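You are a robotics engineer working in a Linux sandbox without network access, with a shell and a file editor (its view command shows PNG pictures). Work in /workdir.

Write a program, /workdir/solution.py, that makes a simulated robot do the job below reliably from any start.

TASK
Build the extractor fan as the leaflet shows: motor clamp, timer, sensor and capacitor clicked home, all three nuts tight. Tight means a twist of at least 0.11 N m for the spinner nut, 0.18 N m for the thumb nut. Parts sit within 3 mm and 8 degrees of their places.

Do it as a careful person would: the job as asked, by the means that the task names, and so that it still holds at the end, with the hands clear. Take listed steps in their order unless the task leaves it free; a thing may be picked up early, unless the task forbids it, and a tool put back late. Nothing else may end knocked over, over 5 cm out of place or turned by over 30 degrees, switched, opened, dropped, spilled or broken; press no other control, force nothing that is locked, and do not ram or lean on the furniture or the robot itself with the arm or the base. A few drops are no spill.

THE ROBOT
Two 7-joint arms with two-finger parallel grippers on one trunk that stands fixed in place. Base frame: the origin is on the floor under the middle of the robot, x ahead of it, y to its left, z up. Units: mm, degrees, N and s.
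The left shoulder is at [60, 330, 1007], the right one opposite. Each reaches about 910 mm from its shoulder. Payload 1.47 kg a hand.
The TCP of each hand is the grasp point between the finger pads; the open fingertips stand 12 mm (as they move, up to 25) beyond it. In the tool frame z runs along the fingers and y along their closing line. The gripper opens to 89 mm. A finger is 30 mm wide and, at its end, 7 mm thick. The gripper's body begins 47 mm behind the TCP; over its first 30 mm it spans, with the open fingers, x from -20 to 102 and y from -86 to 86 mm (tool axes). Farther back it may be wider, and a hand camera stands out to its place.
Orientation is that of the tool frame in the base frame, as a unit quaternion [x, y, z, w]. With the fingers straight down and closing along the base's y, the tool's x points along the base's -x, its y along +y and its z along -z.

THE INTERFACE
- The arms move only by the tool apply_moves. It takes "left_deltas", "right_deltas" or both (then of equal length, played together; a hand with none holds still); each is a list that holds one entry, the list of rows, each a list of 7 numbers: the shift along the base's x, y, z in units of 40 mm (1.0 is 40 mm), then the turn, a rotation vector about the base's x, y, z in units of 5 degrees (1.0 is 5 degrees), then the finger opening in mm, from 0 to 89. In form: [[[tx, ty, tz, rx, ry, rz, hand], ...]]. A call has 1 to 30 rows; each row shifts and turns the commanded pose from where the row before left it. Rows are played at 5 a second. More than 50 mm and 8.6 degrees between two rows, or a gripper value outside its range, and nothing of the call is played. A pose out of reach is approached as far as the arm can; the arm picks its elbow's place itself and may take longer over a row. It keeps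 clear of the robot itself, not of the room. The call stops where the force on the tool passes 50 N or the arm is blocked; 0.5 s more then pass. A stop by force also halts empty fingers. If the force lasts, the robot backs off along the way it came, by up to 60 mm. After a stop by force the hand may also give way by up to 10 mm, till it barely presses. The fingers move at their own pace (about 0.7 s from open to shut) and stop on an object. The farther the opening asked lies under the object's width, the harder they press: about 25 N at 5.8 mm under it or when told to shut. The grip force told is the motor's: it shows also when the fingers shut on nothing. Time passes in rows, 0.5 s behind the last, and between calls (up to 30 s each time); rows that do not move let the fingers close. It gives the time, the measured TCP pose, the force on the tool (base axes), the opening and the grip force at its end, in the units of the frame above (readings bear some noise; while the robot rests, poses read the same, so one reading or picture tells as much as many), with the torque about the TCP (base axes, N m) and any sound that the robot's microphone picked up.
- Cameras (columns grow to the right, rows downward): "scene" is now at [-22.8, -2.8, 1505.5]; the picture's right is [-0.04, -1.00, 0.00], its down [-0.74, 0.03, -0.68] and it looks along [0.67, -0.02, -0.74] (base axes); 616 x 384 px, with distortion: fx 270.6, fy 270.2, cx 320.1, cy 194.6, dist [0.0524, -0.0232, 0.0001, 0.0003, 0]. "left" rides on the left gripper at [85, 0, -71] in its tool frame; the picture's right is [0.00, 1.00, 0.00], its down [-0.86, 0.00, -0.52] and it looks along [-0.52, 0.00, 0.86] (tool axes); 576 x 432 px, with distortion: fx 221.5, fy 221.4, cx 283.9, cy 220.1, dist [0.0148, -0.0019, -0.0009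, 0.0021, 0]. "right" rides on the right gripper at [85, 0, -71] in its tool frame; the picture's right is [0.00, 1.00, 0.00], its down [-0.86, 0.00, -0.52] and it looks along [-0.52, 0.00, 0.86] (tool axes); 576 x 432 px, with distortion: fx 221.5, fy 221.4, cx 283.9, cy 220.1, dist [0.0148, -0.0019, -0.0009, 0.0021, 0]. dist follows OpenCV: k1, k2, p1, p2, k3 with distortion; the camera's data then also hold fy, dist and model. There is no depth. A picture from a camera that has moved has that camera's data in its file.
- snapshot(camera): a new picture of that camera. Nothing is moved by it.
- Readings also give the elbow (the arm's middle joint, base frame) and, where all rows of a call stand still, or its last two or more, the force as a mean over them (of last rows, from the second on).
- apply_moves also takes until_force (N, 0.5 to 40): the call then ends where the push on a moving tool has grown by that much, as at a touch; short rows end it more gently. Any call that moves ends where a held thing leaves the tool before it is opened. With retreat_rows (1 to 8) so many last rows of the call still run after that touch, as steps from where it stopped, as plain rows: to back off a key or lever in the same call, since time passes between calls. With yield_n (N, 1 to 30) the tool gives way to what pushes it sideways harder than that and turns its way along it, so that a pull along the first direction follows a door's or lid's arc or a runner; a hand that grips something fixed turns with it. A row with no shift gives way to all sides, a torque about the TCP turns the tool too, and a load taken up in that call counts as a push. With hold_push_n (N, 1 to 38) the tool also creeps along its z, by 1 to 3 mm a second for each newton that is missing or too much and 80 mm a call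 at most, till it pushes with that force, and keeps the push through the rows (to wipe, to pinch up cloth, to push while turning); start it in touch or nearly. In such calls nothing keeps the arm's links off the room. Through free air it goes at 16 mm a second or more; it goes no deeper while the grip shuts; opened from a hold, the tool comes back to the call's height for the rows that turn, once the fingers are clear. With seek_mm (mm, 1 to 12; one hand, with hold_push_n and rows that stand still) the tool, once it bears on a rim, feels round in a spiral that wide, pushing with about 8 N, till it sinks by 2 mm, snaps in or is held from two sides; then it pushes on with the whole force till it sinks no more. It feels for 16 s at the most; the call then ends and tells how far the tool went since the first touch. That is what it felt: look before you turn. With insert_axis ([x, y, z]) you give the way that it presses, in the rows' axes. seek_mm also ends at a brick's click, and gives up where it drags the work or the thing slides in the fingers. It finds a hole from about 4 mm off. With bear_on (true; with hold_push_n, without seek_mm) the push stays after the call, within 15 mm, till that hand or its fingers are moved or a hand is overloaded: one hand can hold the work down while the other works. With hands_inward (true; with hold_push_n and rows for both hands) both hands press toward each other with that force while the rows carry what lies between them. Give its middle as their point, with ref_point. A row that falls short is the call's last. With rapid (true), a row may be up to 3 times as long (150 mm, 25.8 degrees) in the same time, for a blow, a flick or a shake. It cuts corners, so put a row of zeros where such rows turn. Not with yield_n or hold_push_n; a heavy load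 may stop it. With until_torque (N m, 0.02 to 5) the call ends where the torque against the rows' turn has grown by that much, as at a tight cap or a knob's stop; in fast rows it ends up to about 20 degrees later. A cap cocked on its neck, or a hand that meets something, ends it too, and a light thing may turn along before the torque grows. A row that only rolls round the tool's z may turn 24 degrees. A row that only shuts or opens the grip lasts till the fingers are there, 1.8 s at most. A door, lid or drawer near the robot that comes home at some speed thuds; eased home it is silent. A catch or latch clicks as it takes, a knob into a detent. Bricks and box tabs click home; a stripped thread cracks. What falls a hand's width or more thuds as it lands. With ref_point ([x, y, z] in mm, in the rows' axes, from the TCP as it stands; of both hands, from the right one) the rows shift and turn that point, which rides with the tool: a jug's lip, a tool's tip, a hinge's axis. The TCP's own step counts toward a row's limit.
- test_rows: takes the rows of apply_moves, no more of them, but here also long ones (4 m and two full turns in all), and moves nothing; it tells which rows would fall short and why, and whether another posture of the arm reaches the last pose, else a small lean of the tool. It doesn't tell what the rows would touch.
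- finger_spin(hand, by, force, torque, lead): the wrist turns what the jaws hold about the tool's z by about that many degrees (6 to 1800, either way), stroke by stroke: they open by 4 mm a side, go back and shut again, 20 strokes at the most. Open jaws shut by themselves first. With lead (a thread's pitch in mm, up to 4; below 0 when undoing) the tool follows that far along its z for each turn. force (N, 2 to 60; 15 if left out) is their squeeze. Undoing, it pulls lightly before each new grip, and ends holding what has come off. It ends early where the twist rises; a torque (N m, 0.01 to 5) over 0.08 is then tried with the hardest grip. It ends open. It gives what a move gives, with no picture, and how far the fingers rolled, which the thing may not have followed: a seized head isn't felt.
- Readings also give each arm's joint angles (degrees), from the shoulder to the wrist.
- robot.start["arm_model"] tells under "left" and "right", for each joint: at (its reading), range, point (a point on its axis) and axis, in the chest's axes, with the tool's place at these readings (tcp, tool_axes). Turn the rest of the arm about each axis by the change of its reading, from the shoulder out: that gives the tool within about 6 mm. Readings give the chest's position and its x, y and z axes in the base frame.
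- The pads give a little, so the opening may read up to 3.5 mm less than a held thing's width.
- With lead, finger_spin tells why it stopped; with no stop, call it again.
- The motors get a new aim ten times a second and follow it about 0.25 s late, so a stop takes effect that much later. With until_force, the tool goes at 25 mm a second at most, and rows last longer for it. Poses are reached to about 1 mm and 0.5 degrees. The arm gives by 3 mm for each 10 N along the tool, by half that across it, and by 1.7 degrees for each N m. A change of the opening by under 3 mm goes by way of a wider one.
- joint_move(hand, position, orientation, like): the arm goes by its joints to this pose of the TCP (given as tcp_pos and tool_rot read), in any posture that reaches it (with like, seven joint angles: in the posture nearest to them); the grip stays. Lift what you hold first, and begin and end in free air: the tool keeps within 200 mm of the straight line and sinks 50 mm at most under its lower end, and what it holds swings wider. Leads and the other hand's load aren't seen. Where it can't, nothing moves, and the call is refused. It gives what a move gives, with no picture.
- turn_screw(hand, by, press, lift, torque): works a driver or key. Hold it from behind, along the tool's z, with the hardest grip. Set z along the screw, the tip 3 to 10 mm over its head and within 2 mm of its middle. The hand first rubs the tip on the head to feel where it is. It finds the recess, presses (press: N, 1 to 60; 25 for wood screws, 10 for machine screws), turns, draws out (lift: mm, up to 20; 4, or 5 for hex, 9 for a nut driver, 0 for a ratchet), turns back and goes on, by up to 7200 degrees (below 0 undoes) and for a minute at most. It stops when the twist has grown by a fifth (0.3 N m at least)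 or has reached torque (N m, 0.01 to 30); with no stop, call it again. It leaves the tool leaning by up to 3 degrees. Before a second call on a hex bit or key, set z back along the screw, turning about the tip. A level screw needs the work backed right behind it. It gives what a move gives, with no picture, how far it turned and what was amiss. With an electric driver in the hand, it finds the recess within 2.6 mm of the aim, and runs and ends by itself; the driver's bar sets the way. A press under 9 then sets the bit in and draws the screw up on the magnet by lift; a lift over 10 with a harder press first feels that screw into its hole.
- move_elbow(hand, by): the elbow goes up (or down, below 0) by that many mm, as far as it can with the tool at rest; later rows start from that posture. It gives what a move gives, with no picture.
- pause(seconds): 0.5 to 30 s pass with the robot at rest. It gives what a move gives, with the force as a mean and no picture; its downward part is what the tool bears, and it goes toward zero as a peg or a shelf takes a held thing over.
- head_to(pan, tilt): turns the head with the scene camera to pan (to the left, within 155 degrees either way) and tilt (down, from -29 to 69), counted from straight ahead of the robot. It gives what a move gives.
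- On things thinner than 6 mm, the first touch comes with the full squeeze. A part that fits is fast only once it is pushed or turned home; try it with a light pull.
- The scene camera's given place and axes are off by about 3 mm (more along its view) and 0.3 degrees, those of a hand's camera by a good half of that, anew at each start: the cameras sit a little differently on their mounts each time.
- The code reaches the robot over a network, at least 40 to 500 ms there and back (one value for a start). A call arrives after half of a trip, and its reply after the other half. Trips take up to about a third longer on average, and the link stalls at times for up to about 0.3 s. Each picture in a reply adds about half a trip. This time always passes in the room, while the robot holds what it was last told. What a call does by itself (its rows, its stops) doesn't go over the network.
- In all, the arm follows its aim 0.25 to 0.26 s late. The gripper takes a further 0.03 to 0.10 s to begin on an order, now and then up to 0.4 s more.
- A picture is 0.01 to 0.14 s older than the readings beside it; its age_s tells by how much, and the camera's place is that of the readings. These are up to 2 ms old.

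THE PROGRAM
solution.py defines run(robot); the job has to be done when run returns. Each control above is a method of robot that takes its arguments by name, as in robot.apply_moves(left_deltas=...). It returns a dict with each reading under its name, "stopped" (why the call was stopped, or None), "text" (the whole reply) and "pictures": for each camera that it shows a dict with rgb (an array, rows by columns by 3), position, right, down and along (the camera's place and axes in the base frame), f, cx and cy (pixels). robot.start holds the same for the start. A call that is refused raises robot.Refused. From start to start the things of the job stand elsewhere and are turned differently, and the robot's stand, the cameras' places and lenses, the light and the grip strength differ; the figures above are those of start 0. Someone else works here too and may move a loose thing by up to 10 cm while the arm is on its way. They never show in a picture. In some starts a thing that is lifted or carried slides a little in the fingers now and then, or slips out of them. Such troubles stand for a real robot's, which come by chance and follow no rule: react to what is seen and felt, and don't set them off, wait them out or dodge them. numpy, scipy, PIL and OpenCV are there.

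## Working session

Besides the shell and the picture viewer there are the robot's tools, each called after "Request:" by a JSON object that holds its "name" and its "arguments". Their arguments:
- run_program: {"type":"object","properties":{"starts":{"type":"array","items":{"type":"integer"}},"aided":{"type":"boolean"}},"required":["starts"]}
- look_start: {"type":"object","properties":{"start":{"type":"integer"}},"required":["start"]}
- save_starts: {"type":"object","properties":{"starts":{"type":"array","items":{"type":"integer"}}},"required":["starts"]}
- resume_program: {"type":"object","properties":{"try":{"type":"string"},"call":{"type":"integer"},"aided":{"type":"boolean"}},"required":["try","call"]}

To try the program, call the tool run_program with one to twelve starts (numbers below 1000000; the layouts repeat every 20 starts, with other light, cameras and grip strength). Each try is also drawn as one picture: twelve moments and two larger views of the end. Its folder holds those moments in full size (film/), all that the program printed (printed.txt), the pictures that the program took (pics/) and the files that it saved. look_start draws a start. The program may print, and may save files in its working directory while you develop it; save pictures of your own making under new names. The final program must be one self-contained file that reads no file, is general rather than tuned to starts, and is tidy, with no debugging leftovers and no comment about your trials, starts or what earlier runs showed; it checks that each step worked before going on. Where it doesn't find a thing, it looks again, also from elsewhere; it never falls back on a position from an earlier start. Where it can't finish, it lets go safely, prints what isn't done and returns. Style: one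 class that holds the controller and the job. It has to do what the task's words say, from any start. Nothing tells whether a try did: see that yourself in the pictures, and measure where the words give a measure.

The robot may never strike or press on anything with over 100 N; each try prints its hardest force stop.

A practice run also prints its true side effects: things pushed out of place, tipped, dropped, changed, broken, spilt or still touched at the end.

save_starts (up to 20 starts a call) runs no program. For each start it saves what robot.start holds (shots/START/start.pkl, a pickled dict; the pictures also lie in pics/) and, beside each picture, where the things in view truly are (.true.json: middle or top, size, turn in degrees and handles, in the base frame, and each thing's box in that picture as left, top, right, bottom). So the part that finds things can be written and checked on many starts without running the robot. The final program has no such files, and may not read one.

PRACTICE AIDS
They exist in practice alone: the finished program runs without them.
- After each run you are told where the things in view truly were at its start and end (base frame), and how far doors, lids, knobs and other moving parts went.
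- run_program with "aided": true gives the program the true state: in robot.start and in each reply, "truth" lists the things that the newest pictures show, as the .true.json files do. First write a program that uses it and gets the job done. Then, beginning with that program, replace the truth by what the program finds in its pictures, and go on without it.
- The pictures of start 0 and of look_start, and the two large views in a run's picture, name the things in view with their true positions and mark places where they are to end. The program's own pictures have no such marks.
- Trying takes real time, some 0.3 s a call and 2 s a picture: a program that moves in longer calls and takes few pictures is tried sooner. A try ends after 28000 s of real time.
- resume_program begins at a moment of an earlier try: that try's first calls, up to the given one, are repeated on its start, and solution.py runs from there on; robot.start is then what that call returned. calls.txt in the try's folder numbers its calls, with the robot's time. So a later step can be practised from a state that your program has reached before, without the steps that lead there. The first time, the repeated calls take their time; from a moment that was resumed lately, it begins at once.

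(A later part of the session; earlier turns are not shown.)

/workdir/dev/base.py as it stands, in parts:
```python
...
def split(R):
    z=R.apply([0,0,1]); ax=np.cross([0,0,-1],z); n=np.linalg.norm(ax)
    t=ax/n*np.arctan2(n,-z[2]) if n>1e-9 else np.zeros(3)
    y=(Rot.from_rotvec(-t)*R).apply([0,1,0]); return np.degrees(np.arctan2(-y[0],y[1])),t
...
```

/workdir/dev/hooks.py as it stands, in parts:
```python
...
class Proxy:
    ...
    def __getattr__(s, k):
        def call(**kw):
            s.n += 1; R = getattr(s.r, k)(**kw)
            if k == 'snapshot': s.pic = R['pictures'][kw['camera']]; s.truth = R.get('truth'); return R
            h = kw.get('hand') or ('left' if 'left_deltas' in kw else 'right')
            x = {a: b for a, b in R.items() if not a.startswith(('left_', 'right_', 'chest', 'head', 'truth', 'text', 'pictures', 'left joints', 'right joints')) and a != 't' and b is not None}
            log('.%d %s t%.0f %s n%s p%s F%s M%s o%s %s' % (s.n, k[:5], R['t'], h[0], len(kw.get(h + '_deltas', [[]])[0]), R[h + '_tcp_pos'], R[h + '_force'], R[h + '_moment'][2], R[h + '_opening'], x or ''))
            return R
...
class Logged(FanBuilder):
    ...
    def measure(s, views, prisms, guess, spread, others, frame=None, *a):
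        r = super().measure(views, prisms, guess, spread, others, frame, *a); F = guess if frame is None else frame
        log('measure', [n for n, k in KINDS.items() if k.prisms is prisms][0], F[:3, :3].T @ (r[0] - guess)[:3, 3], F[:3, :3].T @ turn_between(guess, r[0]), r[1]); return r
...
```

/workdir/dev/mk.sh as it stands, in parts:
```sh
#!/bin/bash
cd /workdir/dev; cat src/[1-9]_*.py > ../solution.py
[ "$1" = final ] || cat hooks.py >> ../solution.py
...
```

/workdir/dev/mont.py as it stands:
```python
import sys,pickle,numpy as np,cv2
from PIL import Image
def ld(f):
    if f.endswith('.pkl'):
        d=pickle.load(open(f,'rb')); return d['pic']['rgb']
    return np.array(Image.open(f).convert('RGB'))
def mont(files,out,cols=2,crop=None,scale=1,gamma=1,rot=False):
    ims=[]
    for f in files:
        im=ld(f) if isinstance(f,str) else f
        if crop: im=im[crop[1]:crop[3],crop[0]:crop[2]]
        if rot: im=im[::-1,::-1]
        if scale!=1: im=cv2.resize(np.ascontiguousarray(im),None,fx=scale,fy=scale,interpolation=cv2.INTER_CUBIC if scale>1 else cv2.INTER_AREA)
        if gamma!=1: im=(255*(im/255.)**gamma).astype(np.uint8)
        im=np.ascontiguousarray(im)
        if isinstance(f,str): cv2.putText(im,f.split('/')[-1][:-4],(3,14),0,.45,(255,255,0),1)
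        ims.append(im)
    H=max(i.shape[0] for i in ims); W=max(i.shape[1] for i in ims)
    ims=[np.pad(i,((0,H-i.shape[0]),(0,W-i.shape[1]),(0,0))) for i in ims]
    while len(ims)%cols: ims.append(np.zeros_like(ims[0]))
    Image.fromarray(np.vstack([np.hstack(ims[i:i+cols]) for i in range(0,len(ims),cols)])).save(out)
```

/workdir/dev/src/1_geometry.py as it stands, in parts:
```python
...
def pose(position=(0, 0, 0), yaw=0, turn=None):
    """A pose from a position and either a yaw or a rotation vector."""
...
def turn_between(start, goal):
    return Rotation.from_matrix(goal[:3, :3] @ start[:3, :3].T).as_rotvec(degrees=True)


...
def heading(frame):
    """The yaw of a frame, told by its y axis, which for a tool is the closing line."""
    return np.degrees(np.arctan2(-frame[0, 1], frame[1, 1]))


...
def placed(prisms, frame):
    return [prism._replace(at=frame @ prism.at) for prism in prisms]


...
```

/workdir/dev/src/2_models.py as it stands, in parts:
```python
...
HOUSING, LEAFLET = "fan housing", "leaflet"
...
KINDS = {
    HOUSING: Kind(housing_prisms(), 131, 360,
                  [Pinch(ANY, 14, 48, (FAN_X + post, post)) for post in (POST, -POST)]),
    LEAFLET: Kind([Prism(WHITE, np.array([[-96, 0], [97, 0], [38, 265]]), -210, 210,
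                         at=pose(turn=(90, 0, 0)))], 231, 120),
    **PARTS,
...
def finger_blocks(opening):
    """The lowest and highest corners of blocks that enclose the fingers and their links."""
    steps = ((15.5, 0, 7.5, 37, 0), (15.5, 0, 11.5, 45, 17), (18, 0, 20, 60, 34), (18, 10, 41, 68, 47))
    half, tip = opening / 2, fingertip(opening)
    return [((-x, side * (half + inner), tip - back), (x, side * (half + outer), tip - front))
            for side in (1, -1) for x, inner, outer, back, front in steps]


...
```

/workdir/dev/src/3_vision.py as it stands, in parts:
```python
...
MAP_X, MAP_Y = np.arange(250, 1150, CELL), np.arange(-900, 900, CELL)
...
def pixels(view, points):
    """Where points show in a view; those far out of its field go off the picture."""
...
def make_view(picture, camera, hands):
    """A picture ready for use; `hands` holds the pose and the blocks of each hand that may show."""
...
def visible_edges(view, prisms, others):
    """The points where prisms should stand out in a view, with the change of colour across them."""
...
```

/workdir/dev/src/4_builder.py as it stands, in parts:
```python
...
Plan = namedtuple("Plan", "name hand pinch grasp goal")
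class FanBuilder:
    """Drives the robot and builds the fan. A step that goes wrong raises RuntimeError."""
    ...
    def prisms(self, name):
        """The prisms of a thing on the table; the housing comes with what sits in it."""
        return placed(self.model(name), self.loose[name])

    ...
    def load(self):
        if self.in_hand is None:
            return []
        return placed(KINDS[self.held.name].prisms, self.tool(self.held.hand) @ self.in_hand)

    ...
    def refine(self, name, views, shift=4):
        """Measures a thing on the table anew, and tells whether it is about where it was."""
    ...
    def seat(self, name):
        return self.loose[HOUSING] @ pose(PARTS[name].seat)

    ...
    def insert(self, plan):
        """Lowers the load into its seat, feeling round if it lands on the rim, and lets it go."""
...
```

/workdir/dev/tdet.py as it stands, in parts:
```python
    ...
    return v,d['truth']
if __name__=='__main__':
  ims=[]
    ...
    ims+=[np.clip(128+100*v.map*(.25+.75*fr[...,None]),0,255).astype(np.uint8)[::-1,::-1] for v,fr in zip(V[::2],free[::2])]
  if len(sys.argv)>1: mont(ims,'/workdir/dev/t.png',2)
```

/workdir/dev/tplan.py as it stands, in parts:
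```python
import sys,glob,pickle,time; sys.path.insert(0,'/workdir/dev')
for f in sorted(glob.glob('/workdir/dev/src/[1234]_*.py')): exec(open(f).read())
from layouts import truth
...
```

Request:
{"name": "run_program", "arguments": {"starts": [41,42], "aided": true}}

```text
start 41: the program ran to its end; ended at 1211 s after 833 calls; force stops 0; side effects: none; picture: runs/011_start41/film.png
truly, at the start (base frame, mm): fan housing middle [652.0, -156.0, 787.0], turned -4.0 degrees; fan motor middle [486.0, -101.0, 770.0], turned -99.0 degrees; impeller middle [501.0, 12.0, 751.0], turned 79.0 degrees; duct ring middle [551.0, 192.0, 775.0], turned 145.0 degrees; fan grille middle [689.0, -429.0, 751.0], turned -37.0 degrees; motor clamp middle [631.0, 57.0, 753.0], turned 130.0 degrees; timer module middle [442.0, -488.0, 758.0], turned 95.0 degrees; humidity sensor middle [560.0, -639.0, 758.0], turned 61.0 degrees; capacitor middle [460.0, -356.0, 760.0], turned 175.0 degrees; spinner nut middle [442.0, 114.0, 748.0], turned 8.0 degrees; thumb nut middle [521.0, -344.0, 748.0], turned -130.0 degrees; thumb nut middle [496.0, -610.0, 748.0], turned -84.0 degrees
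truly, at the end (base frame, mm): fan housing middle [628.0, -156.0, 787.0], turned 0.0 degrees; fan motor middle [595.0, -155.0, 776.0], turned -90.0 degrees; impeller middle [501.0, 12.0, 751.0], turned 79.0 degrees; duct ring middle [551.0, 192.0, 775.0], turned 145.0 degrees; fan grille middle [689.0, -429.0, 751.0], turned -37.0 degrees; motor clamp middle [594.0, -156.0, 759.0], turned 90.0 degrees; timer module middle [606.0, -321.0, 758.0], turned -180.0 degrees; humidity sensor middle [560.0, -639.0, 758.0], turned 61.0 degrees; capacitor middle [460.0, -356.0, 760.0], turned 175.0 degrees; spinner nut middle [442.0, 114.0, 748.0], turned 8.0 degrees; thumb nut middle [521.0, -344.0, 748.0], turned -130.0 degrees; thumb nut middle [496.0, -610.0, 748.0], turned -84.0 degrees
timer: the timer does not go into its seat
timer: the timer does not go into its seat
timer: the timer does not go into its seat
timer: the timer does not go into its seat
timer: the timer does not go into its seat
timer: the timer does not go into its seat
Not done: timer, sensor, capacitor, impeller, spinner nut, duct ring, grille, first thumb nut, second thumb nut

start 42: the program ran to its end; ended at 1054 s after 819 calls; force stops 0; side effects: none; picture: runs/011_start42/film.png
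truly, at the start (base frame, mm): fan housing middle [597.0, -96.0, 787.0], turned -82.0 degrees; fan motor middle [466.0, 268.0, 770.0], turned 4.0 degrees; impeller middle [677.0, 109.0, 751.0], turned -101.0 degrees; duct ring middle [704.0, 316.0, 775.0], turned -166.0 degrees; fan grille middle [747.0, -359.0, 751.0], turned 88.0 degrees; motor clamp middle [509.0, 88.0, 753.0], turned -68.0 degrees; timer module middle [546.0, -345.0, 758.0], turned -72.0 degrees; humidity sensor middle [714.0, -583.0, 758.0], turned -154.0 degrees; capacitor middle [634.0, -500.0, 760.0], turned 55.0 degrees; spinner nut middle [564.0, 221.0, 748.0], turned -133.0 degrees; thumb nut middle [776.0, -155.0, 748.0], turned 93.0 degrees; thumb nut middle [516.0, -405.0, 748.0], turned -29.0 degrees
truly, at the end (base frame, mm): fan housing middle [582.0, -96.0, 787.0], turned -88.0 degrees; fan motor middle [582.0, -62.0, 776.0], turned 2.0 degrees; impeller middle [677.0, 109.0, 751.0], turned -101.0 degrees; duct ring middle [704.0, 316.0, 775.0], turned -166.0 degrees; fan grille middle [747.0, -359.0, 751.0], turned 88.0 degrees; motor clamp middle [581.0, -62.0, 759.0], turned -88.0 degrees; timer module middle [590.0, -301.0, 758.0], turned 92.0 degrees; humidity sensor middle [714.0, -583.0, 758.0], turned -154.0 degrees; capacitor middle [634.0, -500.0, 760.0], turned 55.0 degrees; spinner nut middle [564.0, 221.0, 748.0], turned -133.0 degrees; thumb nut middle [776.0, -155.0, 748.0], turned 93.0 degrees; thumb nut middle [516.0, -405.0, 748.0], turned -29.0 degrees
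motor: the motor slipped out of the fingers
timer: the timer does not go into its seat
timer: the timer does not go into its seat
timer: the timer does not go into its seat
timer: the timer does not go into its seat
timer: the timer does not go into its seat
timer: the timer does not go into its seat
Not done: timer, sensor, capacitor, impeller, spinner nut, duct ring, grille, first thumb nut, second thumb nut
```

```bash
cd /workdir; tail -1 runs/011_start41/log.txt; grep -v CHANGE runs/011_start41/log.txt | sed -n 18,150p | cut -c1-190
```

```text
END [motor motor clamp] real 1547 cpu 79
 measure sensor [0.71, 0.78, 0.0] [0.0, 0.0, 2.31] 0.88
 measure spinner nut [0.23, -1.56, 0.0] [0.0, 0.0, 0.0] 0.91
 measure first thumb nut [-0.4, 0.0, 0.0] [0.0, 0.0, 0.0] 0.64
 measure second thumb nut [-1.95, -0.28, 0.0] [0.0, 0.0, 0.0] 0.79
 measure capacitor [-2.79, 0.02, 0.0] [0.0, 0.0, 0.0] 0.70
>fit motor
 >bring_housing_near
  >take Plan(fan housing right w14 g<-84.9 -50.9 73.0 y-165.0 t0.0> -> <645.7 -153.7 740.0 y-3.8 t0.0>)
   .10 apply t47 r n7 p[564.9, -199.2, 885.4] F[-0.2, 0.6, 0.1] M0.0 o88.8 
   look v11 right bias [1.29, -0.57, -1.04]
   measure fan housing [-0.67, 0.99, 0.0] [0.0, 0.0, 0.34] 0.82
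   .12 apply t50 r n2 p[564.5, -199.7, 872.5] F[-0.2, 0.8, -0.3] M-0.02 o31.7 
   settled [-0.48, -0.62, -0.49] [-0.09, -0.2, -0.08]
   .13 apply t53 r n12 p[564.3, -200.0, 814.9] F[0.1, -0.9, -1.1] M0.0 o31.7 
   settled [-0.28, -0.32, -0.89] [-0.09, -0.2, -0.08]
   .14 apply t54 r n2 p[564.1, -200.4, 815.2] F[-0.3, -1.1, 0.5] M-0.07 o13.9 
   look v15 right bias [1.33, 0.07, -1.47]
   measure fan housing [-0.03, 0.52, 0.0] [0.0, 0.0, -0.32] 0.63
  .16 apply t56 r n2 p[557.7, -198.1, 815.4] F[0.5, 0.0, 0.1] M-0.08 o13.9 
  .17 apply t58 r n2 p[557.8, -198.5, 815.2] F[-0.5, -0.2, -0.2] M0.02 o24.3 
  .18 apply t59 r n4 p[558.0, -199.3, 886.2] F[0.5, 0.5, -0.6] M0.01 o24.3 
   look v19 right bias [1.13, 0.07, -1.56]
   measure fan housing [0.12, -0.37, 0.0] [0.0, 0.0, -0.37] 0.80
 >take Plan(motor right w40 g<0.0 -0.0 36.4 y180.0 t0.0> -> <613.3 -150.8 746.0 y-4.2 t0.0>)
  .20 apply t62 r n5 p[485.2, -99.6, 884.1] F[-0.5, 0.2, -0.5] M0.07 o89.0 
  look v21 right bias [1.74, -0.76, -1.5]
  measure motor [0.92, 1.67, 0.0] [0.0, 0.0, -8.39] 0.47
  .22 apply t65 r n3 p[486.9, -100.5, 836.6] F[-0.1, -0.1, 0.6] M-0.02 o58.3 
   .23 apply t66 r n2 p[487.0, -98.6, 836.8] F[0.9, -0.3, -0.1] M0.0 o58.3 
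  settled [-0.35, -0.66, 0.09] [-0.12, -0.02, -0.03]
  .24 apply t69 r n12 p[486.4, -99.1, 778.3] F[0.2, -0.2, -0.3] M-0.02 o58.3 
  settled [0.25, -0.16, -0.41] [-0.01, -0.03, -0.03]
  .25 apply t71 r n2 p[486.4, -99.3, 778.6] F[0.1, -0.1, 0.0] M0.01 o39.9 
  look v26 right bias [1.5, 0.05, -1.42]
  measure motor [-0.53, 0.05, 0.0] [0.0, 0.0, 0.0] 0.52
 >insert Plan(motor right w40 g<0.0 -0.0 36.4 y180.0 t0.0> -> <613.3 -150.8 746.0 y-4.2 t0.0>)
  .27 apply t73 r n6 p[485.9, -99.5, 898.7] F[-0.3, 0.1, -3.1] M0.02 o39.9 
  .28 apply t75 r n5 p[611.4, -151.2, 897.9] F[0.2, -1.0, -2.1] M-0.03 o39.9 
   look v29 right bias [1.41, -0.22, -1.1]
   measure fan housing [0.52, 0.18, 0.0] [0.0, 0.0, -0.02] 0.84
   measure motor [-0.9, 0.0, 0.21] [-0.0, -2.09, 0.0] 0.56
  .30 apply t78 r n2 p[611.3, -150.4, 897.5] F[-0.2, 0.3, -2.4] M0.01 o39.9 
  .31 apply t83 r n21 p[611.5, -149.3, 799.3] F[0.1, -0.3, -2.7] M-0.01 o39.9 
  look v32 right bias [1.57, -0.49, -1.31]
  measure fan housing [-0.14, -0.67, 0.0] [0.0, 0.0, -0.04] 0.80
   measure motor [-0.83, 0.0, 0.91] [-0.0, -0.83, -0.0] 0.47
   .33 apply t85 r n2 p[610.8, -151.4, 795.2] F[-1.0, -0.4, -1.3] M0.0 o39.9 
   .34 apply t86 r n2 p[611.1, -150.4, 795.6] F[0.2, -0.2, -2.1] M-0.05 o39.9 
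   .35 apply t87 r n2 p[611.1, -150.5, 795.9] F[-0.8, -0.4, -1.8] M0.01 o39.9 
   .36 apply t89 r n2 p[611.1, -150.5, 795.8] F[0.2, 0.7, -1.9] M-0.03 o39.9 
   .37 apply t90 r n2 p[609.8, -151.5, 795.1] F[-0.9, 0.2, -2.4] M0.0 o39.9 
   .38 apply t91 r n2 p[610.0, -150.3, 795.6] F[0.3, 1.2, -1.7] M0.01 o39.9 
  settled [0.79, -0.57, -0.11] [-0.32, 0.16, -0.04]
  .39 apply t94 r n8 p[610.2, -150.8, 784.6] F[0.2, 0.2, -2.3] M0.04 o39.9 {'stopped': "stopped in row 8 (right hand): the force on the tool changed by as much as was asked; the commanded po
  LOW motor <-0.6 0.0 0.1 y0.2 t0.4> True
  .40 apply t95 r n2 p[610.2, -150.8, 784.7] F[0.4, 0.5, -0.5] M-0.01 o49.3 
 >confirm motor right
  .41 apply t97 r n6 p[611.0, -152.2, 885.1] F[-0.1, 0.3, 0.4] M0.0 o49.3 
  .42 apply t99 r n2 p[611.1, -152.1, 884.9] F[0.8, -0.2, 0.4] M0.02 o88.5 
   look v43 right bias [1.37, -0.09, -1.51]
   measure fan housing [-1.1, 0.53, 0.0] [0.0, 0.0, -0.13] 0.81
  measure motor [-0.51, -0.3, 0.17] [-0.0, 0.0, -1.46] 0.27
  TRUTH [[fan housing [645.00 -154.00 787.00] -4.00 0 [740.00 834.00]] [fan motor [611.00 -151.00 776.00] -94.00 0 [746.00 806.00]]]
 <confirm [<-35.1 -0.3 6.3 y-1.3 t0.4> 0.27]
>fit motor clamp
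 >take Plan(motor clamp right w54.5 g<0.0 0.0 29.9 y-90.0 t0.0> -> <612.6 -150.6 746.0 y-94.4 t0.0>)
  .44 apply t103 r n7 p[631.8, 57.9, 885.3] F[0.2, -0.8, 0.0] M0.0 o88.5 
  look v45 right bias [1.26, 0.09, -1.51]
  TRUTH differs motor clamp [631.00 57.00 753.00] 130.00 0
  measure motor clamp [-1.03, -4.65, 0.0] [0.0, 0.0, 3.8] 0.71
  .46 apply t106 r n5 p[628.6, 57.6, 801.0] F[0.0, 0.2, -0.4] M0.0 o71.5 
   .47 apply t107 r n2 p[631.1, 58.3, 800.9] F[-0.9, -1.0, 0.2] M0.02 o71.5 
  settled [0.08, -0.5, -0.51] [0.1, 0.21, 0.11]
  .48 apply t109 r n6 p[631.1, 57.6, 770.8] F[-0.8, 0.0, 0.1] M0.0 o71.5 
  settled [0.08, 0.2, 0.59] [0.04, 0.06, 0.11]
  .49 apply t110 r n2 p[631.3, 57.6, 771.3] F[-0.1, -0.8, 0.1] M0.01 o54.9 
  look v50 right bias [1.11, 0.01, -1.15]
  measure motor clamp [0.05, 0.02, 0.0] [0.0, 0.0, 0.0] 0.85
 >insert Plan(motor clamp right w54.5 g<0.0 0.0 29.9 y-90.0 t0.0> -> <612.6 -150.6 746.0 y-94.4 t0.0>)
  .51 apply t113 r n6 p[632.0, 57.6, 892.0] F[-1.2, -0.3, -0.2] M0.0 o54.9 
  .52 apply t115 r n7 p[610.3, -149.9, 891.3] F[0.2, -0.9, -0.7] M0.0 o54.9 
   look v53 right bias [1.05, -0.15, -1.55]
   measure fan housing [-0.11, -0.15, 0.0] [0.0, 0.0, 0.02] 0.85
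   measure motor clamp [-0.97, -0.0, 1.2] [-0.0, -0.69, 0.0] 0.76
  .54 apply t118 r n2 p[611.0, -150.9, 891.1] F[0.2, 0.1, 0.1] M0.03 o54.9 
  .55 apply t123 r n21 p[611.9, -150.0, 793.4] F[-0.8, 0.2, 0.3] M-0.03 o54.9 
  look v56 right bias [1.16, 0.18, -1.76]
  measure fan housing [0.22, -0.19, 0.0] [0.0, 0.0, -0.03] 0.76
   measure motor clamp [-1.84, -0.0, 2.0] [0.0, -2.29, 0.0] 0.91
   .57 apply t125 r n2 p[611.9, -150.8, 788.7] F[0.9, -0.3, -0.9] M0.02 o54.9 
   .58 apply t126 r n2 p[611.0, -150.7, 790.0] F[0.6, -0.2, -0.5] M0.01 o54.9 
   .59 apply t127 r n2 p[611.0, -150.7, 789.9] F[0.4, -0.5, 0.2] M0.03 o54.9 
   .60 apply t129 r n2 p[611.5, -151.3, 789.2] F[-0.6, 0.3, -1.2] M0.0 o54.9 
   .61 apply t130 r n2 p[611.5, -151.3, 789.2] F[-0.6, -0.9, -0.5] M0.03 o54.9 
   .62 apply t131 r n2 p[611.4, -150.4, 789.3] F[-0.6, -0.6, -0.4] M0.0 o54.9 
  settled [-0.05, -0.41, 0.1] [0.26, 0.04, -0.13]
  .63 apply t134 r n8 p[611.8, -150.8, 777.6] F[-0.5, -0.6, -1.0] M-0.04 o54.9 {'stopped': "stopped in row 8 (right hand): the force on the tool changed by as much as was asked; the commande
  LOW motor clamp <0.4 0.2 -0.3 y-89.9 t0.1> True
  >click right
  .64 apply t135 r n2 p[612.0, -150.7, 778.9] F[-0.1, -0.6, 0.2] M0.02 o64.4 
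 >confirm motor clamp right
  .65 apply t137 r n6 p[611.8, -151.8, 884.3] F[0.0, -0.2, 0.4] M-0.01 o64.4 
  .66 apply t139 r n2 p[611.8, -151.8, 884.2] F[-0.7, -0.7, -0.7] M-0.02 o88.8 
   look v67 right bias [1.45, -0.32, -1.25]
   measure fan housing [0.02, 0.24, 0.0] [0.0, 0.0, 0.02] 0.83
  measure motor clamp [0.18, -0.39, -0.11] [0.0, 0.0, 0.05] 0.69
  TRUTH [[fan housing [645.00 -154.00 787.00] -4.00 0 [740.00 834.00]] [motor clamp [611.00 -151.00 759.00] 86.00 0 [746.00 772.00]]]
 <confirm [<-33.9 -0.0 5.6 y-89.8 t0.1> 0.69]
>fit timer
 >take Plan(timer right w26 g<-2.3 0.0 45.7 y180.0 t8.0> -> <723.9 -113.1 746.0 y-4.4 t0.0>)
  .68 apply t144 r n13 p[441.7, -481.4, 889.4] F[0.4, 0.7, -0.4] M-0.01 o88.8 
  look v69 right bias [1.01, -0.01, -1.24]
  measure timer [-0.61, -1.7, 0.0] [0.0, 0.0, 3.89] 0.95
  .70 apply t146 r n4 p[442.9, -487.6, 813.2] F[-0.4, -0.4, 0.8] M0.01 o44.5 
   .71 apply t148 r n2 p[443.4, -486.7, 815.6] F[0.4, -0.3, -0.4] M0.03 o44.5 
  settled [-0.83, 0.5, -0.26] [-0.07, 0.22, 0.15]
  .72 apply t150 r n6 p[444.0, -486.5, 786.7] F[-0.2, -0.3, 0.4] M-0.04 o44.5 
   .73 apply t151 r n2 p[442.7, -486.5, 787.0] F[0.4, -0.4, 0.0] M0.0 o44.5 
  settled [-0.13, 0.3, -0.06] [-0.07, 0.22, 0.15]
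  .74 apply t152 r n2 p[443.1, -486.5, 787.7] F[0.8, 0.3, 2.4] M0.0 o26.1 
  look v75 right bias [1.41, -0.16, -1.16]
  measure timer [-0.31, -0.08, 0.0] [0.0, 0.0, -0.0] 0.98
 >insert Plan(timer right w26 g<-2.3 0.0 45.7 y180.0 t8.0> -> <723.9 -113.1 746.0 y-4.4 t0.0>)
  .76 apply t155 r n6 p[441.4, -486.0, 908.4] F[0.1, 0.2, -0.2] M0.02 o26.1 
  .77 apply t159 r n13 p[722.0, -114.9, 906.3] F[-0.5, 0.0, -0.5] M-0.02 o26.1 
   look v78 right bias [1.6, -0.08, -1.03]
   measure fan housing [-0.69, 0.1, 0.0] [0.0, 0.0, 0.06] 0.73
   measure timer [-1.23, 0.0, 1.12] [-0.0, -1.43, 0.0] 0.96
  .79 apply t161 r n2 p[720.0, -112.0, 907.5] F[1.0, -0.8, -0.8] M0.01 o26.1 
  .80 apply t166 r n21 p[719.6, -111.3, 810.1] F[-0.6, 0.1, -1.0] M-0.01 o26.1 
  look v81 right bias [1.45, -0.13, -1.6]
  measure fan housing [0.61, -0.52, 0.0] [0.0, 0.0, 0.08] 0.75
   measure timer [2.4, -0.0, -0.8] [0.0, 2.22, -0.0] 0.51
```

```bash
cd /workdir; sed -i "s/x or ''))/str(x).replace('the force on the tool changed by as much as was asked','TOUCH')[:260] if x else ''))/" dev/hooks.py; grep -A1 -m1 "^  .63 " runs/011_start41/log.txt | cut -c90-600;  grep -v CHANGE runs/011_start41/log.txt | sed -n 151,215p | cut -c1-130; grep LOW runs/011_start42/log.txt | head -24; grep -B8 -A12 -m1 slipped runs/011_start42/log.txt | cut -c1-420
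```

```text
: "stopped in row 8 (right hand): the force on the tool changed by as much as was asked; the commanded pose now lies on the row's line, as far along as the tool got", 'heard': 'snap', 'stopped in row 8 (right hand)': "the force on the tool changed by as much as was asked; the commanded pose now lies on the row's line, as far along as the tool got"}

   .82 apply t168 r n2 p[720.9, -112.5, 808.6] F[-0.2, 1.0, -0.9] M0.0 o26.1 
   .83 apply t169 r n2 p[719.9, -113.7, 808.8] F[0.3, -0.8, -0.5] M0.05 o26.1 
   .84 apply t171 r n2 p[719.9, -113.7, 808.7] F[-0.6, -0.6, -0.9] M0.0 o26.1 
   .85 apply t172 r n2 p[720.4, -113.0, 808.6] F[-0.3, 0.3, -0.8] M0.01 o26.1 
   .86 apply t173 r n2 p[720.5, -112.9, 808.7] F[0.0, -0.2, -1.0] M0.02 o26.1 
   .87 apply t174 r n2 p[720.6, -113.8, 808.6] F[0.7, 0.4, -0.1] M0.04 o26.1 
  settled [-0.28, 0.44, 0.05] [-0.06, -0.2, 0.27]
  .88 apply t177 r n9 p[721.2, -113.6, 800.2] F[2.0, 0.9, -1.2] M-0.01 o26.1 {'stopped': "stopped in row 7 (right hand): the force
  LOW timer <1.0 -0.2 6.1 y-0.3 t0.1> True
  .89 apply t178 r n4 p[719.8, -113.7, 812.0] F[-0.6, 0.0, -0.4] M0.02 o26.1 
  look v90 right bias [1.43, -0.23, -1.73]
  measure fan housing [-0.22, -0.13, 0.0] [0.0, 0.0, 0.07] 0.77
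   measure timer [2.56, -0.0, -0.93] [0.0, 2.08, -0.0] 0.52
   .91 apply t180 r n2 p[719.7, -113.8, 808.5] F[-0.6, -0.2, -0.4] M0.01 o26.1 
   .92 apply t182 r n2 p[720.6, -112.8, 808.4] F[-1.1, -0.2, 0.1] M0.01 o26.1 
   .93 apply t183 r n2 p[720.7, -112.9, 809.6] F[0.1, 0.9, -0.9] M-0.02 o26.1 
   .94 apply t184 r n2 p[719.7, -113.7, 808.5] F[-0.1, -0.2, -1.0] M0.03 o26.1 
   .95 apply t186 r n2 p[720.1, -114.0, 808.5] F[-0.1, -0.5, -0.8] M-0.03 o26.1 
   .96 apply t187 r n2 p[720.0, -112.6, 808.6] F[-0.1, 0.7, 0.2] M0.02 o26.1 
  settled [0.05, -0.65, 0.18] [-0.01, -0.17, 0.35]
  .97 apply t189 r n9 p[720.7, -113.2, 801.2] F[1.0, -0.5, -0.7] M0.03 o26.1 {'stopped': "stopped in row 7 (right hand): the force
  LOW timer <0.7 0.0 6.9 y-0.4 t0.1> True
  .98 apply t191 r n4 p[720.5, -112.4, 812.3] F[0.2, 0.6, -0.2] M0.0 o26.1 
  look v99 right bias [1.35, -0.05, -1.45]
  measure fan housing [-0.27, 0.41, 0.0] [0.0, 0.0, -0.03] 0.73
   measure timer [1.39, 0.0, -0.36] [-0.0, 1.1, 0.0] 0.56
   .100 apply t193 r n2 p[718.7, -113.5, 807.5] F[0.7, 0.3, 0.4] M0.0 o26.1 
   .101 apply t194 r n2 p[718.9, -113.4, 809.6] F[0.2, -0.5, -0.1] M0.01 o26.1 
   .102 apply t195 r n2 p[718.8, -111.9, 808.7] F[-0.3, -0.3, 0.2] M-0.03 o26.1 
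   .103 apply t196 r n2 p[718.8, -113.5, 808.4] F[0.4, 0.1, 0.3] M0.04 o26.1 
   .104 apply t198 r n2 p[718.8, -113.4, 808.4] F[-0.2, 0.7, 0.4] M0.02 o26.1 
   .105 apply t199 r n2 p[718.8, -112.4, 808.4] F[0.2, 0.9, -0.2] M-0.02 o26.1 
  settled [0.1, -0.56, 0.1] [0.0, -0.16, 0.33]
  .106 apply t201 r n9 p[720.3, -112.4, 801.1] F[1.3, 0.5, -1.1] M0.02 o26.1 {'stopped': "stopped in row 6 (right hand): the force
  LOW timer <0.6 0.5 7.1 y-0.5 t0.3> True
  .107 apply t202 r n3 p[718.6, -112.0, 810.8] F[0.2, 0.4, -0.7] M-0.02 o26.1 
  look v108 right bias [1.43, 0.06, -1.32]
  measure fan housing [-0.09, 0.52, 0.0] [0.0, 0.0, 0.27] 0.75
   measure timer [2.6, -0.0, -0.95] [0.0, 2.21, 0.0] 0.52
   .109 apply t204 r n2 p[720.5, -113.2, 809.6] F[-0.8, 0.3, -0.8] M0.03 o26.1 
   .110 apply t206 r n2 p[720.6, -112.0, 808.2] F[0.1, 0.1, 0.4] M-0.04 o26.1 
   .111 apply t207 r n2 p[720.6, -112.1, 808.3] F[-0.6, 0.5, 0.5] M0.04 o26.1 
   .112 apply t208 r n2 p[719.8, -112.2, 807.9] F[0.8, -0.1, -0.4] M-0.01 o26.1 
   .113 apply t209 r n2 p[719.8, -112.2, 808.0] F[0.4, -0.8, -0.7] M0.01 o26.1 
   .114 apply t211 r n2 p[721.0, -112.3, 808.7] F[0.5, 0.1, -0.9] M0.02 o26.1 
  settled [-0.68, -0.03, -0.35] [0.06, 0.15, -0.29]
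  .115 apply t212 r n9 p[720.9, -113.1, 804.0] F[0.0, 0.9, 0.1] M0.02 o26.1 {'stopped': "stopped in row 5 (right hand): the force 
  LOW timer <1.5 -0.8 10.1 y0.3 t0.2> True
  .116 apply t214 r n3 p[720.8, -112.5, 811.2] F[-0.3, 0.8, -0.9] M0.01 o26.1 
  look v117 right bias [1.38, -0.2, -1.35]
  measure fan housing [-0.15, -0.64, 0.0] [0.0, 0.0, 0.26] 0.78
   measure timer [-0.67, -0.0, 0.53] [0.0, -0.68, -0.0] 0.54
   .118 apply t216 r n2 p[718.8, -112.5, 808.2] F[-1.1, -0.9, 0.5] M0.01 o26.1 
   .119 apply t217 r n2 p[720.0, -113.8, 808.2] F[1.2, 0.1, -1.0] M-0.02 o26.1 
   .120 apply t218 r n2 p[718.6, -113.9, 808.3] F[0.7, 0.2, -1.0] M-0.04 o26.1 
   .121 apply t220 r n2 p[719.7, -112.8, 808.4] F[0.5, -0.1, -1.1] M0.0 o26.1 
   .122 apply t221 r n2 p[718.5, -112.8, 807.8] F[0.2, -0.7, 0.1] M0.03 o26.1 
   .123 apply t222 r n2 p[718.5, -112.8, 807.7] F[0.1, 0.1, 0.4] M0.03 o26.1 
  settled [0.49, -0.42, 0.69] [0.11, 0.06, 0.01]
  .124 apply t224 r n9 p[720.0, -112.7, 801.2] F[0.7, 0.4, 0.0] M-0.01 o26.1 {'stopped': "stopped in row 7 (right hand): the force
  LOW timer <1.0 -0.4 7.3 y-0.0 t0.1> True
  .125 apply t226 r n3 p[718.5, -113.8, 811.0] F[-0.1, 0.5, -0.1] M-0.01 o26.1 
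  look v126 right bias [1.49, -0.02, -1.36]
  measure fan housing [-0.34, -0.14, 0.0] [0.0, 0.0, -0.32] 0.77
   measure timer [1.62, 0.0, -0.47] [0.0, 1.35, 0.0] 0.52
  LOW motor <0.5 1.2 11.8 y90.0 t0.3> True
  LOW motor <0.1 0.1 11.7 y89.9 t0.3> True
  LOW motor <-0.5 -0.7 11.1 y90.0 t0.3> True
  LOW motor <-0.3 1.2 10.9 y90.0 t0.3> True
  LOW motor <0.6 0.5 12.3 y90.0 t0.3> True
  LOW motor <-1.0 0.1 10.5 y90.0 t0.3> True
  LOW motor <-0.4 -2.4 12.0 y89.9 t0.3> True
  LOW motor <0.0 2.1 11.1 y90.0 t0.3> True
  LOW motor <1.7 -1.2 11.9 y89.9 t0.2> True
  LOW motor <-1.7 1.3 2.3 y89.9 t0.3> True
  LOW motor clamp <-0.0 0.5 -0.0 y90.2 t0.1> True
  LOW timer <0.5 0.1 6.3 y0.1 t0.1> True
  LOW timer <0.7 -0.1 6.1 y0.2 t0.1> True
  LOW timer <0.2 0.4 8.6 y0.1 t0.1> True
  LOW timer <0.9 0.1 7.4 y0.2 t0.1> True
  LOW timer <0.7 -0.6 6.0 y0.1 t0.1> True
  LOW timer <0.1 0.5 9.4 y-0.2 t0.1> True
  LOW timer <-0.2 0.5 7.7 y-0.2 t0.1> True
  LOW timer <0.9 0.1 10.4 y-0.2 t0.2> True
  LOW timer <-0.6 -0.8 9.6 y-0.3 t0.3> True
  LOW timer <0.8 0.9 10.2 y0.0 t0.1> True
  LOW timer <-1.8 1.8 10.8 y0.0 t0.1> True
  LOW timer <1.4 -1.7 10.4 y0.1 t0.1> True
  LOW timer <-2.7 0.5 11.2 y0.4 t0.1> True
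  settled [0.16, -0.75, -0.29] [0.05, 0.31, -0.28]
  .14 apply t54 l n12 p[466.5, 269.7, 777.3] F[-0.6, 0.5, 0.6] M-0.01 o58.0 
  settled [-0.14, -0.55, -1.09] [0.05, 0.31, -0.4]
  .15 apply t55 l n2 p[467.2, 269.2, 777.6] F[-1.5, -0.6, 2.5] M0.01 o39.9 
  look v16 left bias [1.05, -1.16, 0.13]
  measure motor [-0.16, 0.02, 0.0] [0.0, 0.0, -0.0] 0.60
 >insert Plan(motor left w40 g<0.0 -0.0 36.4 y180.0 t0.0> -> <593.5 -59.8 746.0 y8.4 t0.0>)
  .17 apply t58 l n6 p[466.7, 270.2, 897.0] F[0.0, 0.1, 0.1] M0.04 o0.0 {'stopped': 'stopped in row 6 (left hand): the held thing left the tool; the commanded pose is now the measured one', 'stopped in row 6 (left hand)': 'the held thing left the tool; the commanded pose is now the measured one'}
 !insert RuntimeError('the motor slipped out of the fingers')
!fit RuntimeError('the motor slipped out of the fingers')
>fit motor
 >survey [leaflet fan housing motor]
  .18 apply t61 l n13 p[328.9, 481.6, 1019.1] F[0.1, -0.6, 0.0] M0.0 o0.0 
  .19 head_ t62 r n0 p[330.4, -481.4, 1019.9] F[-0.1, 1.1, 1.3] M-0.02 o88.8 
  .21 apply t66 l n16 p[594.0, 260.3, 1070.4] F[0.2, 0.0, -0.1] M-0.01 o88.6 
  look v22 left bias [1.48, -1.23, 0.32]
  .23 apply t70 l n16 p[327.8, 481.2, 1019.6] F[0.1, 0.3, -0.2] M0.02 o88.6 
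  .24 apply t74 r n16 p[593.6, -331.1, 1070.7] F[-0.3, 0.9, -0.5] M0.01 o88.8 
  look v25 right bias [0.71, 0.94, -0.73]
  measure motor [-0.11, 1.76, 0.0] [0.0, 0.0, -1.85] 0.55
  CHANGE motor None <467.4 269.3 740.0 y-1.9 t0.0>
```

```bash
cd /workdir; grep -E "look|measure motor |LOW|^ ?>|TRUTH" runs/011_start42/log.txt | sed -n 1,62p | grep -v "left bias" | cut -c1-130 | tail -n +12; cat > dev/lv.py <<'E'
import sys,glob,pickle,time; sys.path.insert(0,'/workdir/dev')
for f in sorted(glob.glob('/workdir/dev/src/[1234]_*.py')): exec(open(f).read())
from mont import mont
def lv(run,n):
    d=pickle.load(open(glob.glob(f'/workdir/runs/{run}*/v{n:03d}.pkl')[0],'rb')); d['pic']['rgb']=cv2.imdecode(d['pic']['rgb'],1)
    v=make_view(d['pic'],d['camera'],[(d['tool'],finger_blocks(d['opening']))] if d['tool'] is not None else []); v.d=d; v.n=n; return v
def allv(run): return [int(f[-7:-4]) for f in sorted(glob.glob(f'/workdir/runs/{run}*/v???.pkl'))]
def state(v):
    b=FanBuilder(SimpleNamespace(start={})); d=v.d; b.loose=dict(d['loose']); b.fitted=dict(d['fitted']); b.in_hand=d['in_hand']; b.tool=lambda h:d['tool']
    if d['held']: b.held=Plan(d['held'][0],d['hand'],None,d['held'][1],None)
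    if d['table'] is not None: b.table=np.unpackbits(d['table'])[:len(MAP_X)*len(MAP_Y)].reshape(len(MAP_X),-1)>0
    return b
def show(v,crop=(0,0,576,432),s=1,g=.7,pts=None):
    im=cv2.resize(v.lens['rgb'][crop[1]:crop[3],crop[0]:crop[2]],None,fx=s,fy=s,interpolation=cv2.INTER_CUBIC); im=(255*(im/255.)**g).astype(np.uint8)
    if pts is not None:
        for q in pixels(v,pts[:,:3]): cv2.circle(im,tuple(np.round((q-crop[:2]+.5)*s-.5).astype(int)),1,(255,0,0),-1)
    cv2.putText(im,str(v.n),(3,14),0,.5,(255,255,0),1); return im
if __name__=='__main__':
    a=sys.argv; crop=(188,170,388,380) if a[2]=='c' else (0,0,576,432)
    mont([show(lv(a[1],int(n)),crop,2.4 if a[2]=='c' else 1) for n in a[3:]],'/workdir/dev/t.png',4 if a[2]=='c' else 3)
E
ls runs/011_start42/v0[0-5]*.pkl | xargs -n1 basename | tr '\n' ' '
```

```text
  look v25 right bias [0.71, 0.94, -0.73]
  measure motor [-0.11, 1.76, 0.0] [0.0, 0.0, -1.85] 0.55
 >take Plan(motor left w40 g<0.0 -0.0 36.4 y180.0 t0.0> -> <593.5 -59.8 746.0 y8.4 t0.0>)
  measure motor [-0.59, -0.46, 0.0] [0.0, 0.0, -1.41] 0.52
  measure motor [1.02, 0.04, 0.0] [0.0, 0.0, 0.0] 0.58
 >insert Plan(motor left w40 g<0.0 -0.0 36.4 y180.0 t0.0> -> <593.5 -59.8 746.0 y8.4 t0.0>)
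   measure motor [0.42, 0.0, 1.06] [-0.0, -1.34, -0.0] 0.56
   measure motor [0.49, -0.0, 1.11] [-0.0, -1.18, 0.0] 0.48
  LOW motor <0.5 1.2 11.8 y90.0 t0.3> True
   measure motor [0.32, 0.0, 1.18] [0.0, -1.19, -0.0] 0.53
  LOW motor <0.1 0.1 11.7 y89.9 t0.3> True
   measure motor [0.48, -0.0, 1.03] [0.0, -1.24, 0.0] 0.54
  LOW motor <-0.5 -0.7 11.1 y90.0 t0.3> True
   measure motor [0.44, -0.0, 1.04] [0.0, -1.27, -0.0] 0.51
  LOW motor <-0.3 1.2 10.9 y90.0 t0.3> True
   measure motor [0.63, 0.0, 0.98] [0.0, -1.17, 0.0] 0.51
  LOW motor <0.6 0.5 12.3 y90.0 t0.3> True
   measure motor [0.27, 0.0, 1.15] [-0.0, -1.13, 0.0] 0.51
  LOW motor <-1.0 0.1 10.5 y90.0 t0.3> True
   measure motor [0.56, -0.0, 1.02] [-0.0, -1.16, -0.0] 0.51
  LOW motor <-0.4 -2.4 12.0 y89.9 t0.3> True
   measure motor [1.84, 0.0, 2.49] [0.0, 2.62, 0.0] 0.49
  LOW motor <0.0 2.1 11.1 y90.0 t0.3> True
   measure motor [0.52, 0.0, 1.07] [-0.0, -1.17, 0.0] 0.52
  LOW motor <1.7 -1.2 11.9 y89.9 t0.2> True
   measure motor [1.05, -0.0, 2.44] [0.0, 1.48, 0.0] 0.46
  LOW motor <-1.7 1.3 2.3 y89.9 t0.3> True
 >confirm motor left
  measure motor [0.8, 0.03, -0.11] [0.0, 0.0, 0.76] 0.51
  TRUTH [[fan housing [597.00 -96.00 787.00] -82.00 0 [740.00 834.00]] [fan motor [592.00 -63.00 776.00] 8.00 0 [746.00 806.00]]]
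>fit motor clamp
 >take Plan(motor clamp right w54.5 g<0.0 -0.0 29.9 y180.0 t0.0> -> <593.1 -64.7 746.0 y8.4 t0.0>)
  look v116 right bias [0.18, 1.18, -1.53]
v006.pkl v009.pkl v012.pkl v016.pkl v022.pkl v025.pkl v028.pkl v032.pkl v035.pkl v038.pkl v047.pkl v056.pkl 
```

```bash
cd /workdir; grep -E "mount" runs/011_start4?/log.txt; cat > /tmp/a.py <<'E'
exec(open('/workdir/dev/lv.py').read().split("if __name__")[0])
ims=[]
for n in allv('011_start42')[:24]:
    v=lv('011_start42',n); b=state(v)
    if HOUSING not in b.loose or norm(v.eye[:2]-b.loose[HOUSING][:2,3])>200: continue
    b.refine(HOUSING,[v]); H=b.loose[HOUSING]
    print(n,v.d['hand'],v.d['stack'][-1],b.seat('motor')[:2,3].round(2),round(heading(H),2),'tool',v.d['tool'][:3,3].round(1),round(heading(v.d['tool']),1),'part',None if b.in_hand is None else (v.d['tool']@b.in_hand)[:3,3].round(1))
    if n in (32,47):
        if n==32: pts=visible_edges(v,placed(KINDS['motor'].prisms,v.d['tool']@lv('011_start42',47).d['in_hand']),[])[0]
        else: pts=np.vstack([visible_edges(v,b.prisms(HOUSING),b.load())[0],visible_edges(v,b.load(),b.prisms(HOUSING))[0]])
        ims.append(show(v,(160,110,420,380),3.4,pts=pts))
v=lv('011_start42',32); b=state(v); ims.insert(0,show(v,(160,110,420,380),3.4,pts=visible_edges(v,placed(KINDS['motor'].prisms,v.d['tool']@lv('011_start42',47).d['in_hand']),[])[0]))
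mont(ims,'/workdir/dev/t.png',2)
E
python3 /tmp/a.py
```

```text
runs/011_start41/log.txt: look v6 left bias [-0.68, -1.98, 0.22] mount [-2.33, 0.46, 4.62]
runs/011_start41/log.txt: look v9 right bias [1.24, -0.04, -1.31] mount [0.65, -0.39, -0.32]
runs/011_start42/log.txt: look v6 left bias [1.27, -1.5, 0.45] mount [-0.12, 0.01, -1.71]
runs/011_start42/log.txt: look v9 right bias [0.88, 0.71, -1.38] mount [1.12, 0.98, -1.77]
35 left sight_housing [593.08 -64.21] -81.62 tool [594.4 -59.5 894.6] -171.7 part [594.2 -59.7 859.3]
38 left insert [592.47 -65.84] -81.65 tool [593.1 -65.  794.7] -171.7 part [592.8 -64.8 759.5]
47 left insert [592.4  -65.83] -81.61 tool [593.2 -67.2 797.3] -171.7 part [592.9 -67.1 762.1]
56 left insert [592.68 -65.97] -81.64 tool [593.1 -66.4 797.9] -171.7 part [592.8 -66.2 762.7]
64 left insert [592.53 -65.7 ] -81.66 tool [591.7 -66.3 797. ] -171.7 part [591.4 -66.2 761.8]
68 left insert [592.65 -65.75] -81.64 tool [593.9 -64.8 796.6] -171.7 part [593.6 -64.7 761.4]
77 left insert [592.64 -65.51] -81.67 tool [592.6 -68.9 798.2] -171.7 part [592.4 -68.8 763. ]
81 left insert [592.39 -66.17] -81.58 tool [592.8 -65.2 796.6] -171.7 part [592.5 -65.1 761.4]
88 left insert [592.82 -65.52] -81.67 tool [590.2 -66.3 798.3] -171.7 part [589.9 -66.2 763.1]
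97 left insert [592.26 -65.98] -81.59 tool [594.8 -66.  797.1] -171.7 part [594.5 -65.8 761.9]
103 left insert [592.55 -65.95] -81.58 tool [591.6 -68.  798.4] -171.7 part [591.4 -67.9 763.2]
113 left sight_housing [593.08 -64.72] -81.6 tool [594.4 -64.1 884.4] -171.7 part None
123 right sight_housing [592.46 -61.63] -81.63 tool [593.2 -65.7 891.7] -171.6 part [593.4 -65.7 860.9]
126 right insert [591.59 -61.69] -81.71 tool [591.4 -61.1 791.6] -171.5 part [591.5 -61.2 760.7]
```

View /workdir/dev/t.png

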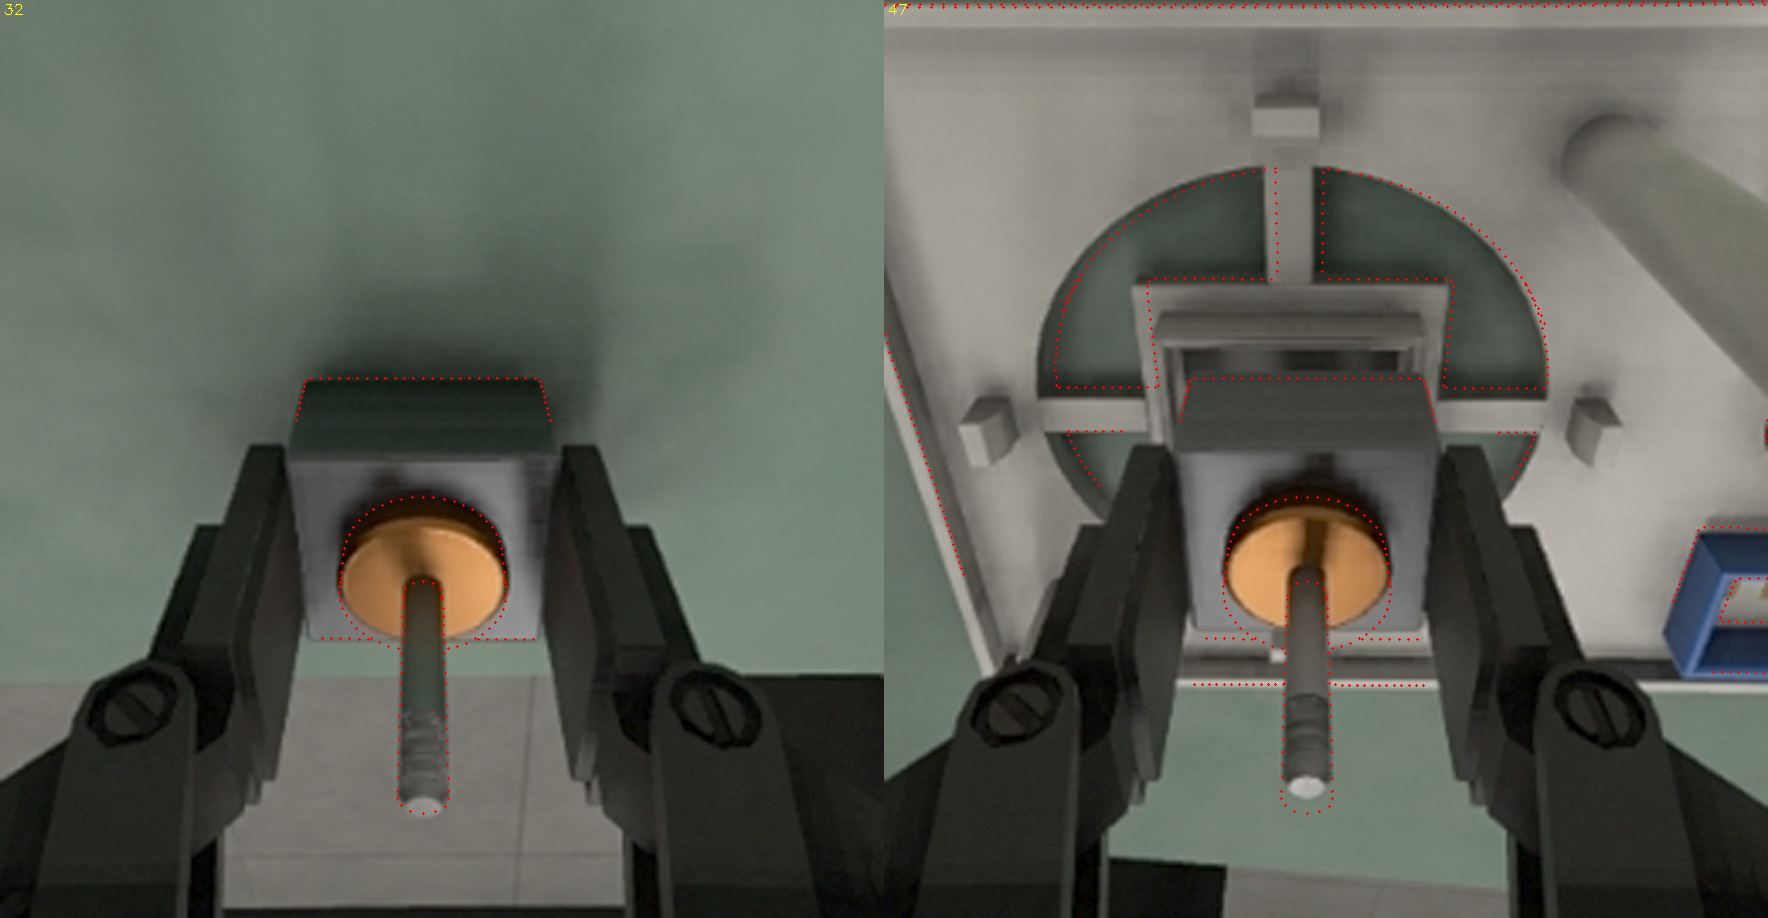

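```bash
cd /workdir; cat > /tmp/a.py <<'E'
exec(open('/workdir/dev/lv.py').read().split("if __name__")[0])
ims=[]
for n in (47,126):
    v=lv('011_start42',n); b=state(v); b.refine(HOUSING,[v]); print({k:x for k,x in v.lens.items() if k!='rgb'}, v.d['opening'])
    pts=visible_edges(v,placed(KINDS[HOUSING].prisms,b.loose[HOUSING]),b.load())[0]
    ims.append(show(v,(60,0,500,330),2.1,pts=pts))
    H=b.loose[HOUSING]
    for dx,dy in ((0,0),(0,3),(-2,3),(2,3)):
        f,a=b.measure([v],KINDS[HOUSING].prisms,pose((dx,dy,0))@H,(4,4,0,0,0,2),b.load(),radii=(2,2,1.5,1.5)); print(n,(f-H)[:3,3].round(2),round(heading(f),2),round(a,2))
    f,a=b.measure([v],KINDS[HOUSING].prisms,H,(4,4,4,2,2,2),b.load(),radii=(5,4,3,2,2,1.5,1.5)); print(n,'6dof',(f-H)[:3,3].round(2),turn_between(H,f).round(2),round(a,2))
mont(ims,'/workdir/dev/t.png',2)
E
python3 /tmp/a.py
```

```text
{'position': array([677.4, -55.3, 868.2]), 'right': array([ 0.1447, -0.9895, -0.0054]), 'down': array([-0.8458, -0.1265,  0.5183]), 'along': array([-0.5135, -0.0705, -0.8552]), 'f': 221.5, 'cx': 283.9, 'cy': 220.1, 'fy': 221.4, 'dist': array([ 0.0148, -0.0019, -0.0009,  0.0021,  0.    ]), 'model': 'radial', 'age_s': 0.031} 40.0
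47 [-0.01 -0.03  0.  ] -81.62 0.46
47 [-0.4   3.09  0.  ] -81.64 0.52
47 [-0.86  2.98  0.  ] -82.07 0.38
47 [0.81 2.91 0.  ] -81.71 0.36
47 6dof [0.19 1.42 2.17] [ 0.37  0.13 -0.06] 0.59
{'position': array([675.7, -48.5, 862.3]), 'right': array([ 0.1472, -0.9891,  0.0011]), 'down': array([-0.845 , -0.1252,  0.5199]), 'along': array([-0.5141, -0.0775, -0.8542]), 'f': 221.5, 'cx': 283.9, 'cy': 220.1, 'fy': 221.4, 'dist': array([ 0.0148, -0.0019, -0.0009,  0.0021,  0.    ]), 'model': 'radial', 'age_s': 0.038} 54.7
126 [0. 0. 0.] -81.71 0.51
126 [-0.59  3.04  0.  ] -81.61 0.37
126 [-0.68  3.53  0.  ] -81.61 0.38
126 [1.25 0.27 0.  ] -80.75 0.43
126 6dof [ 0.09 -0.59  0.28] [ 0.47  0.12 -0.05] 0.58
```

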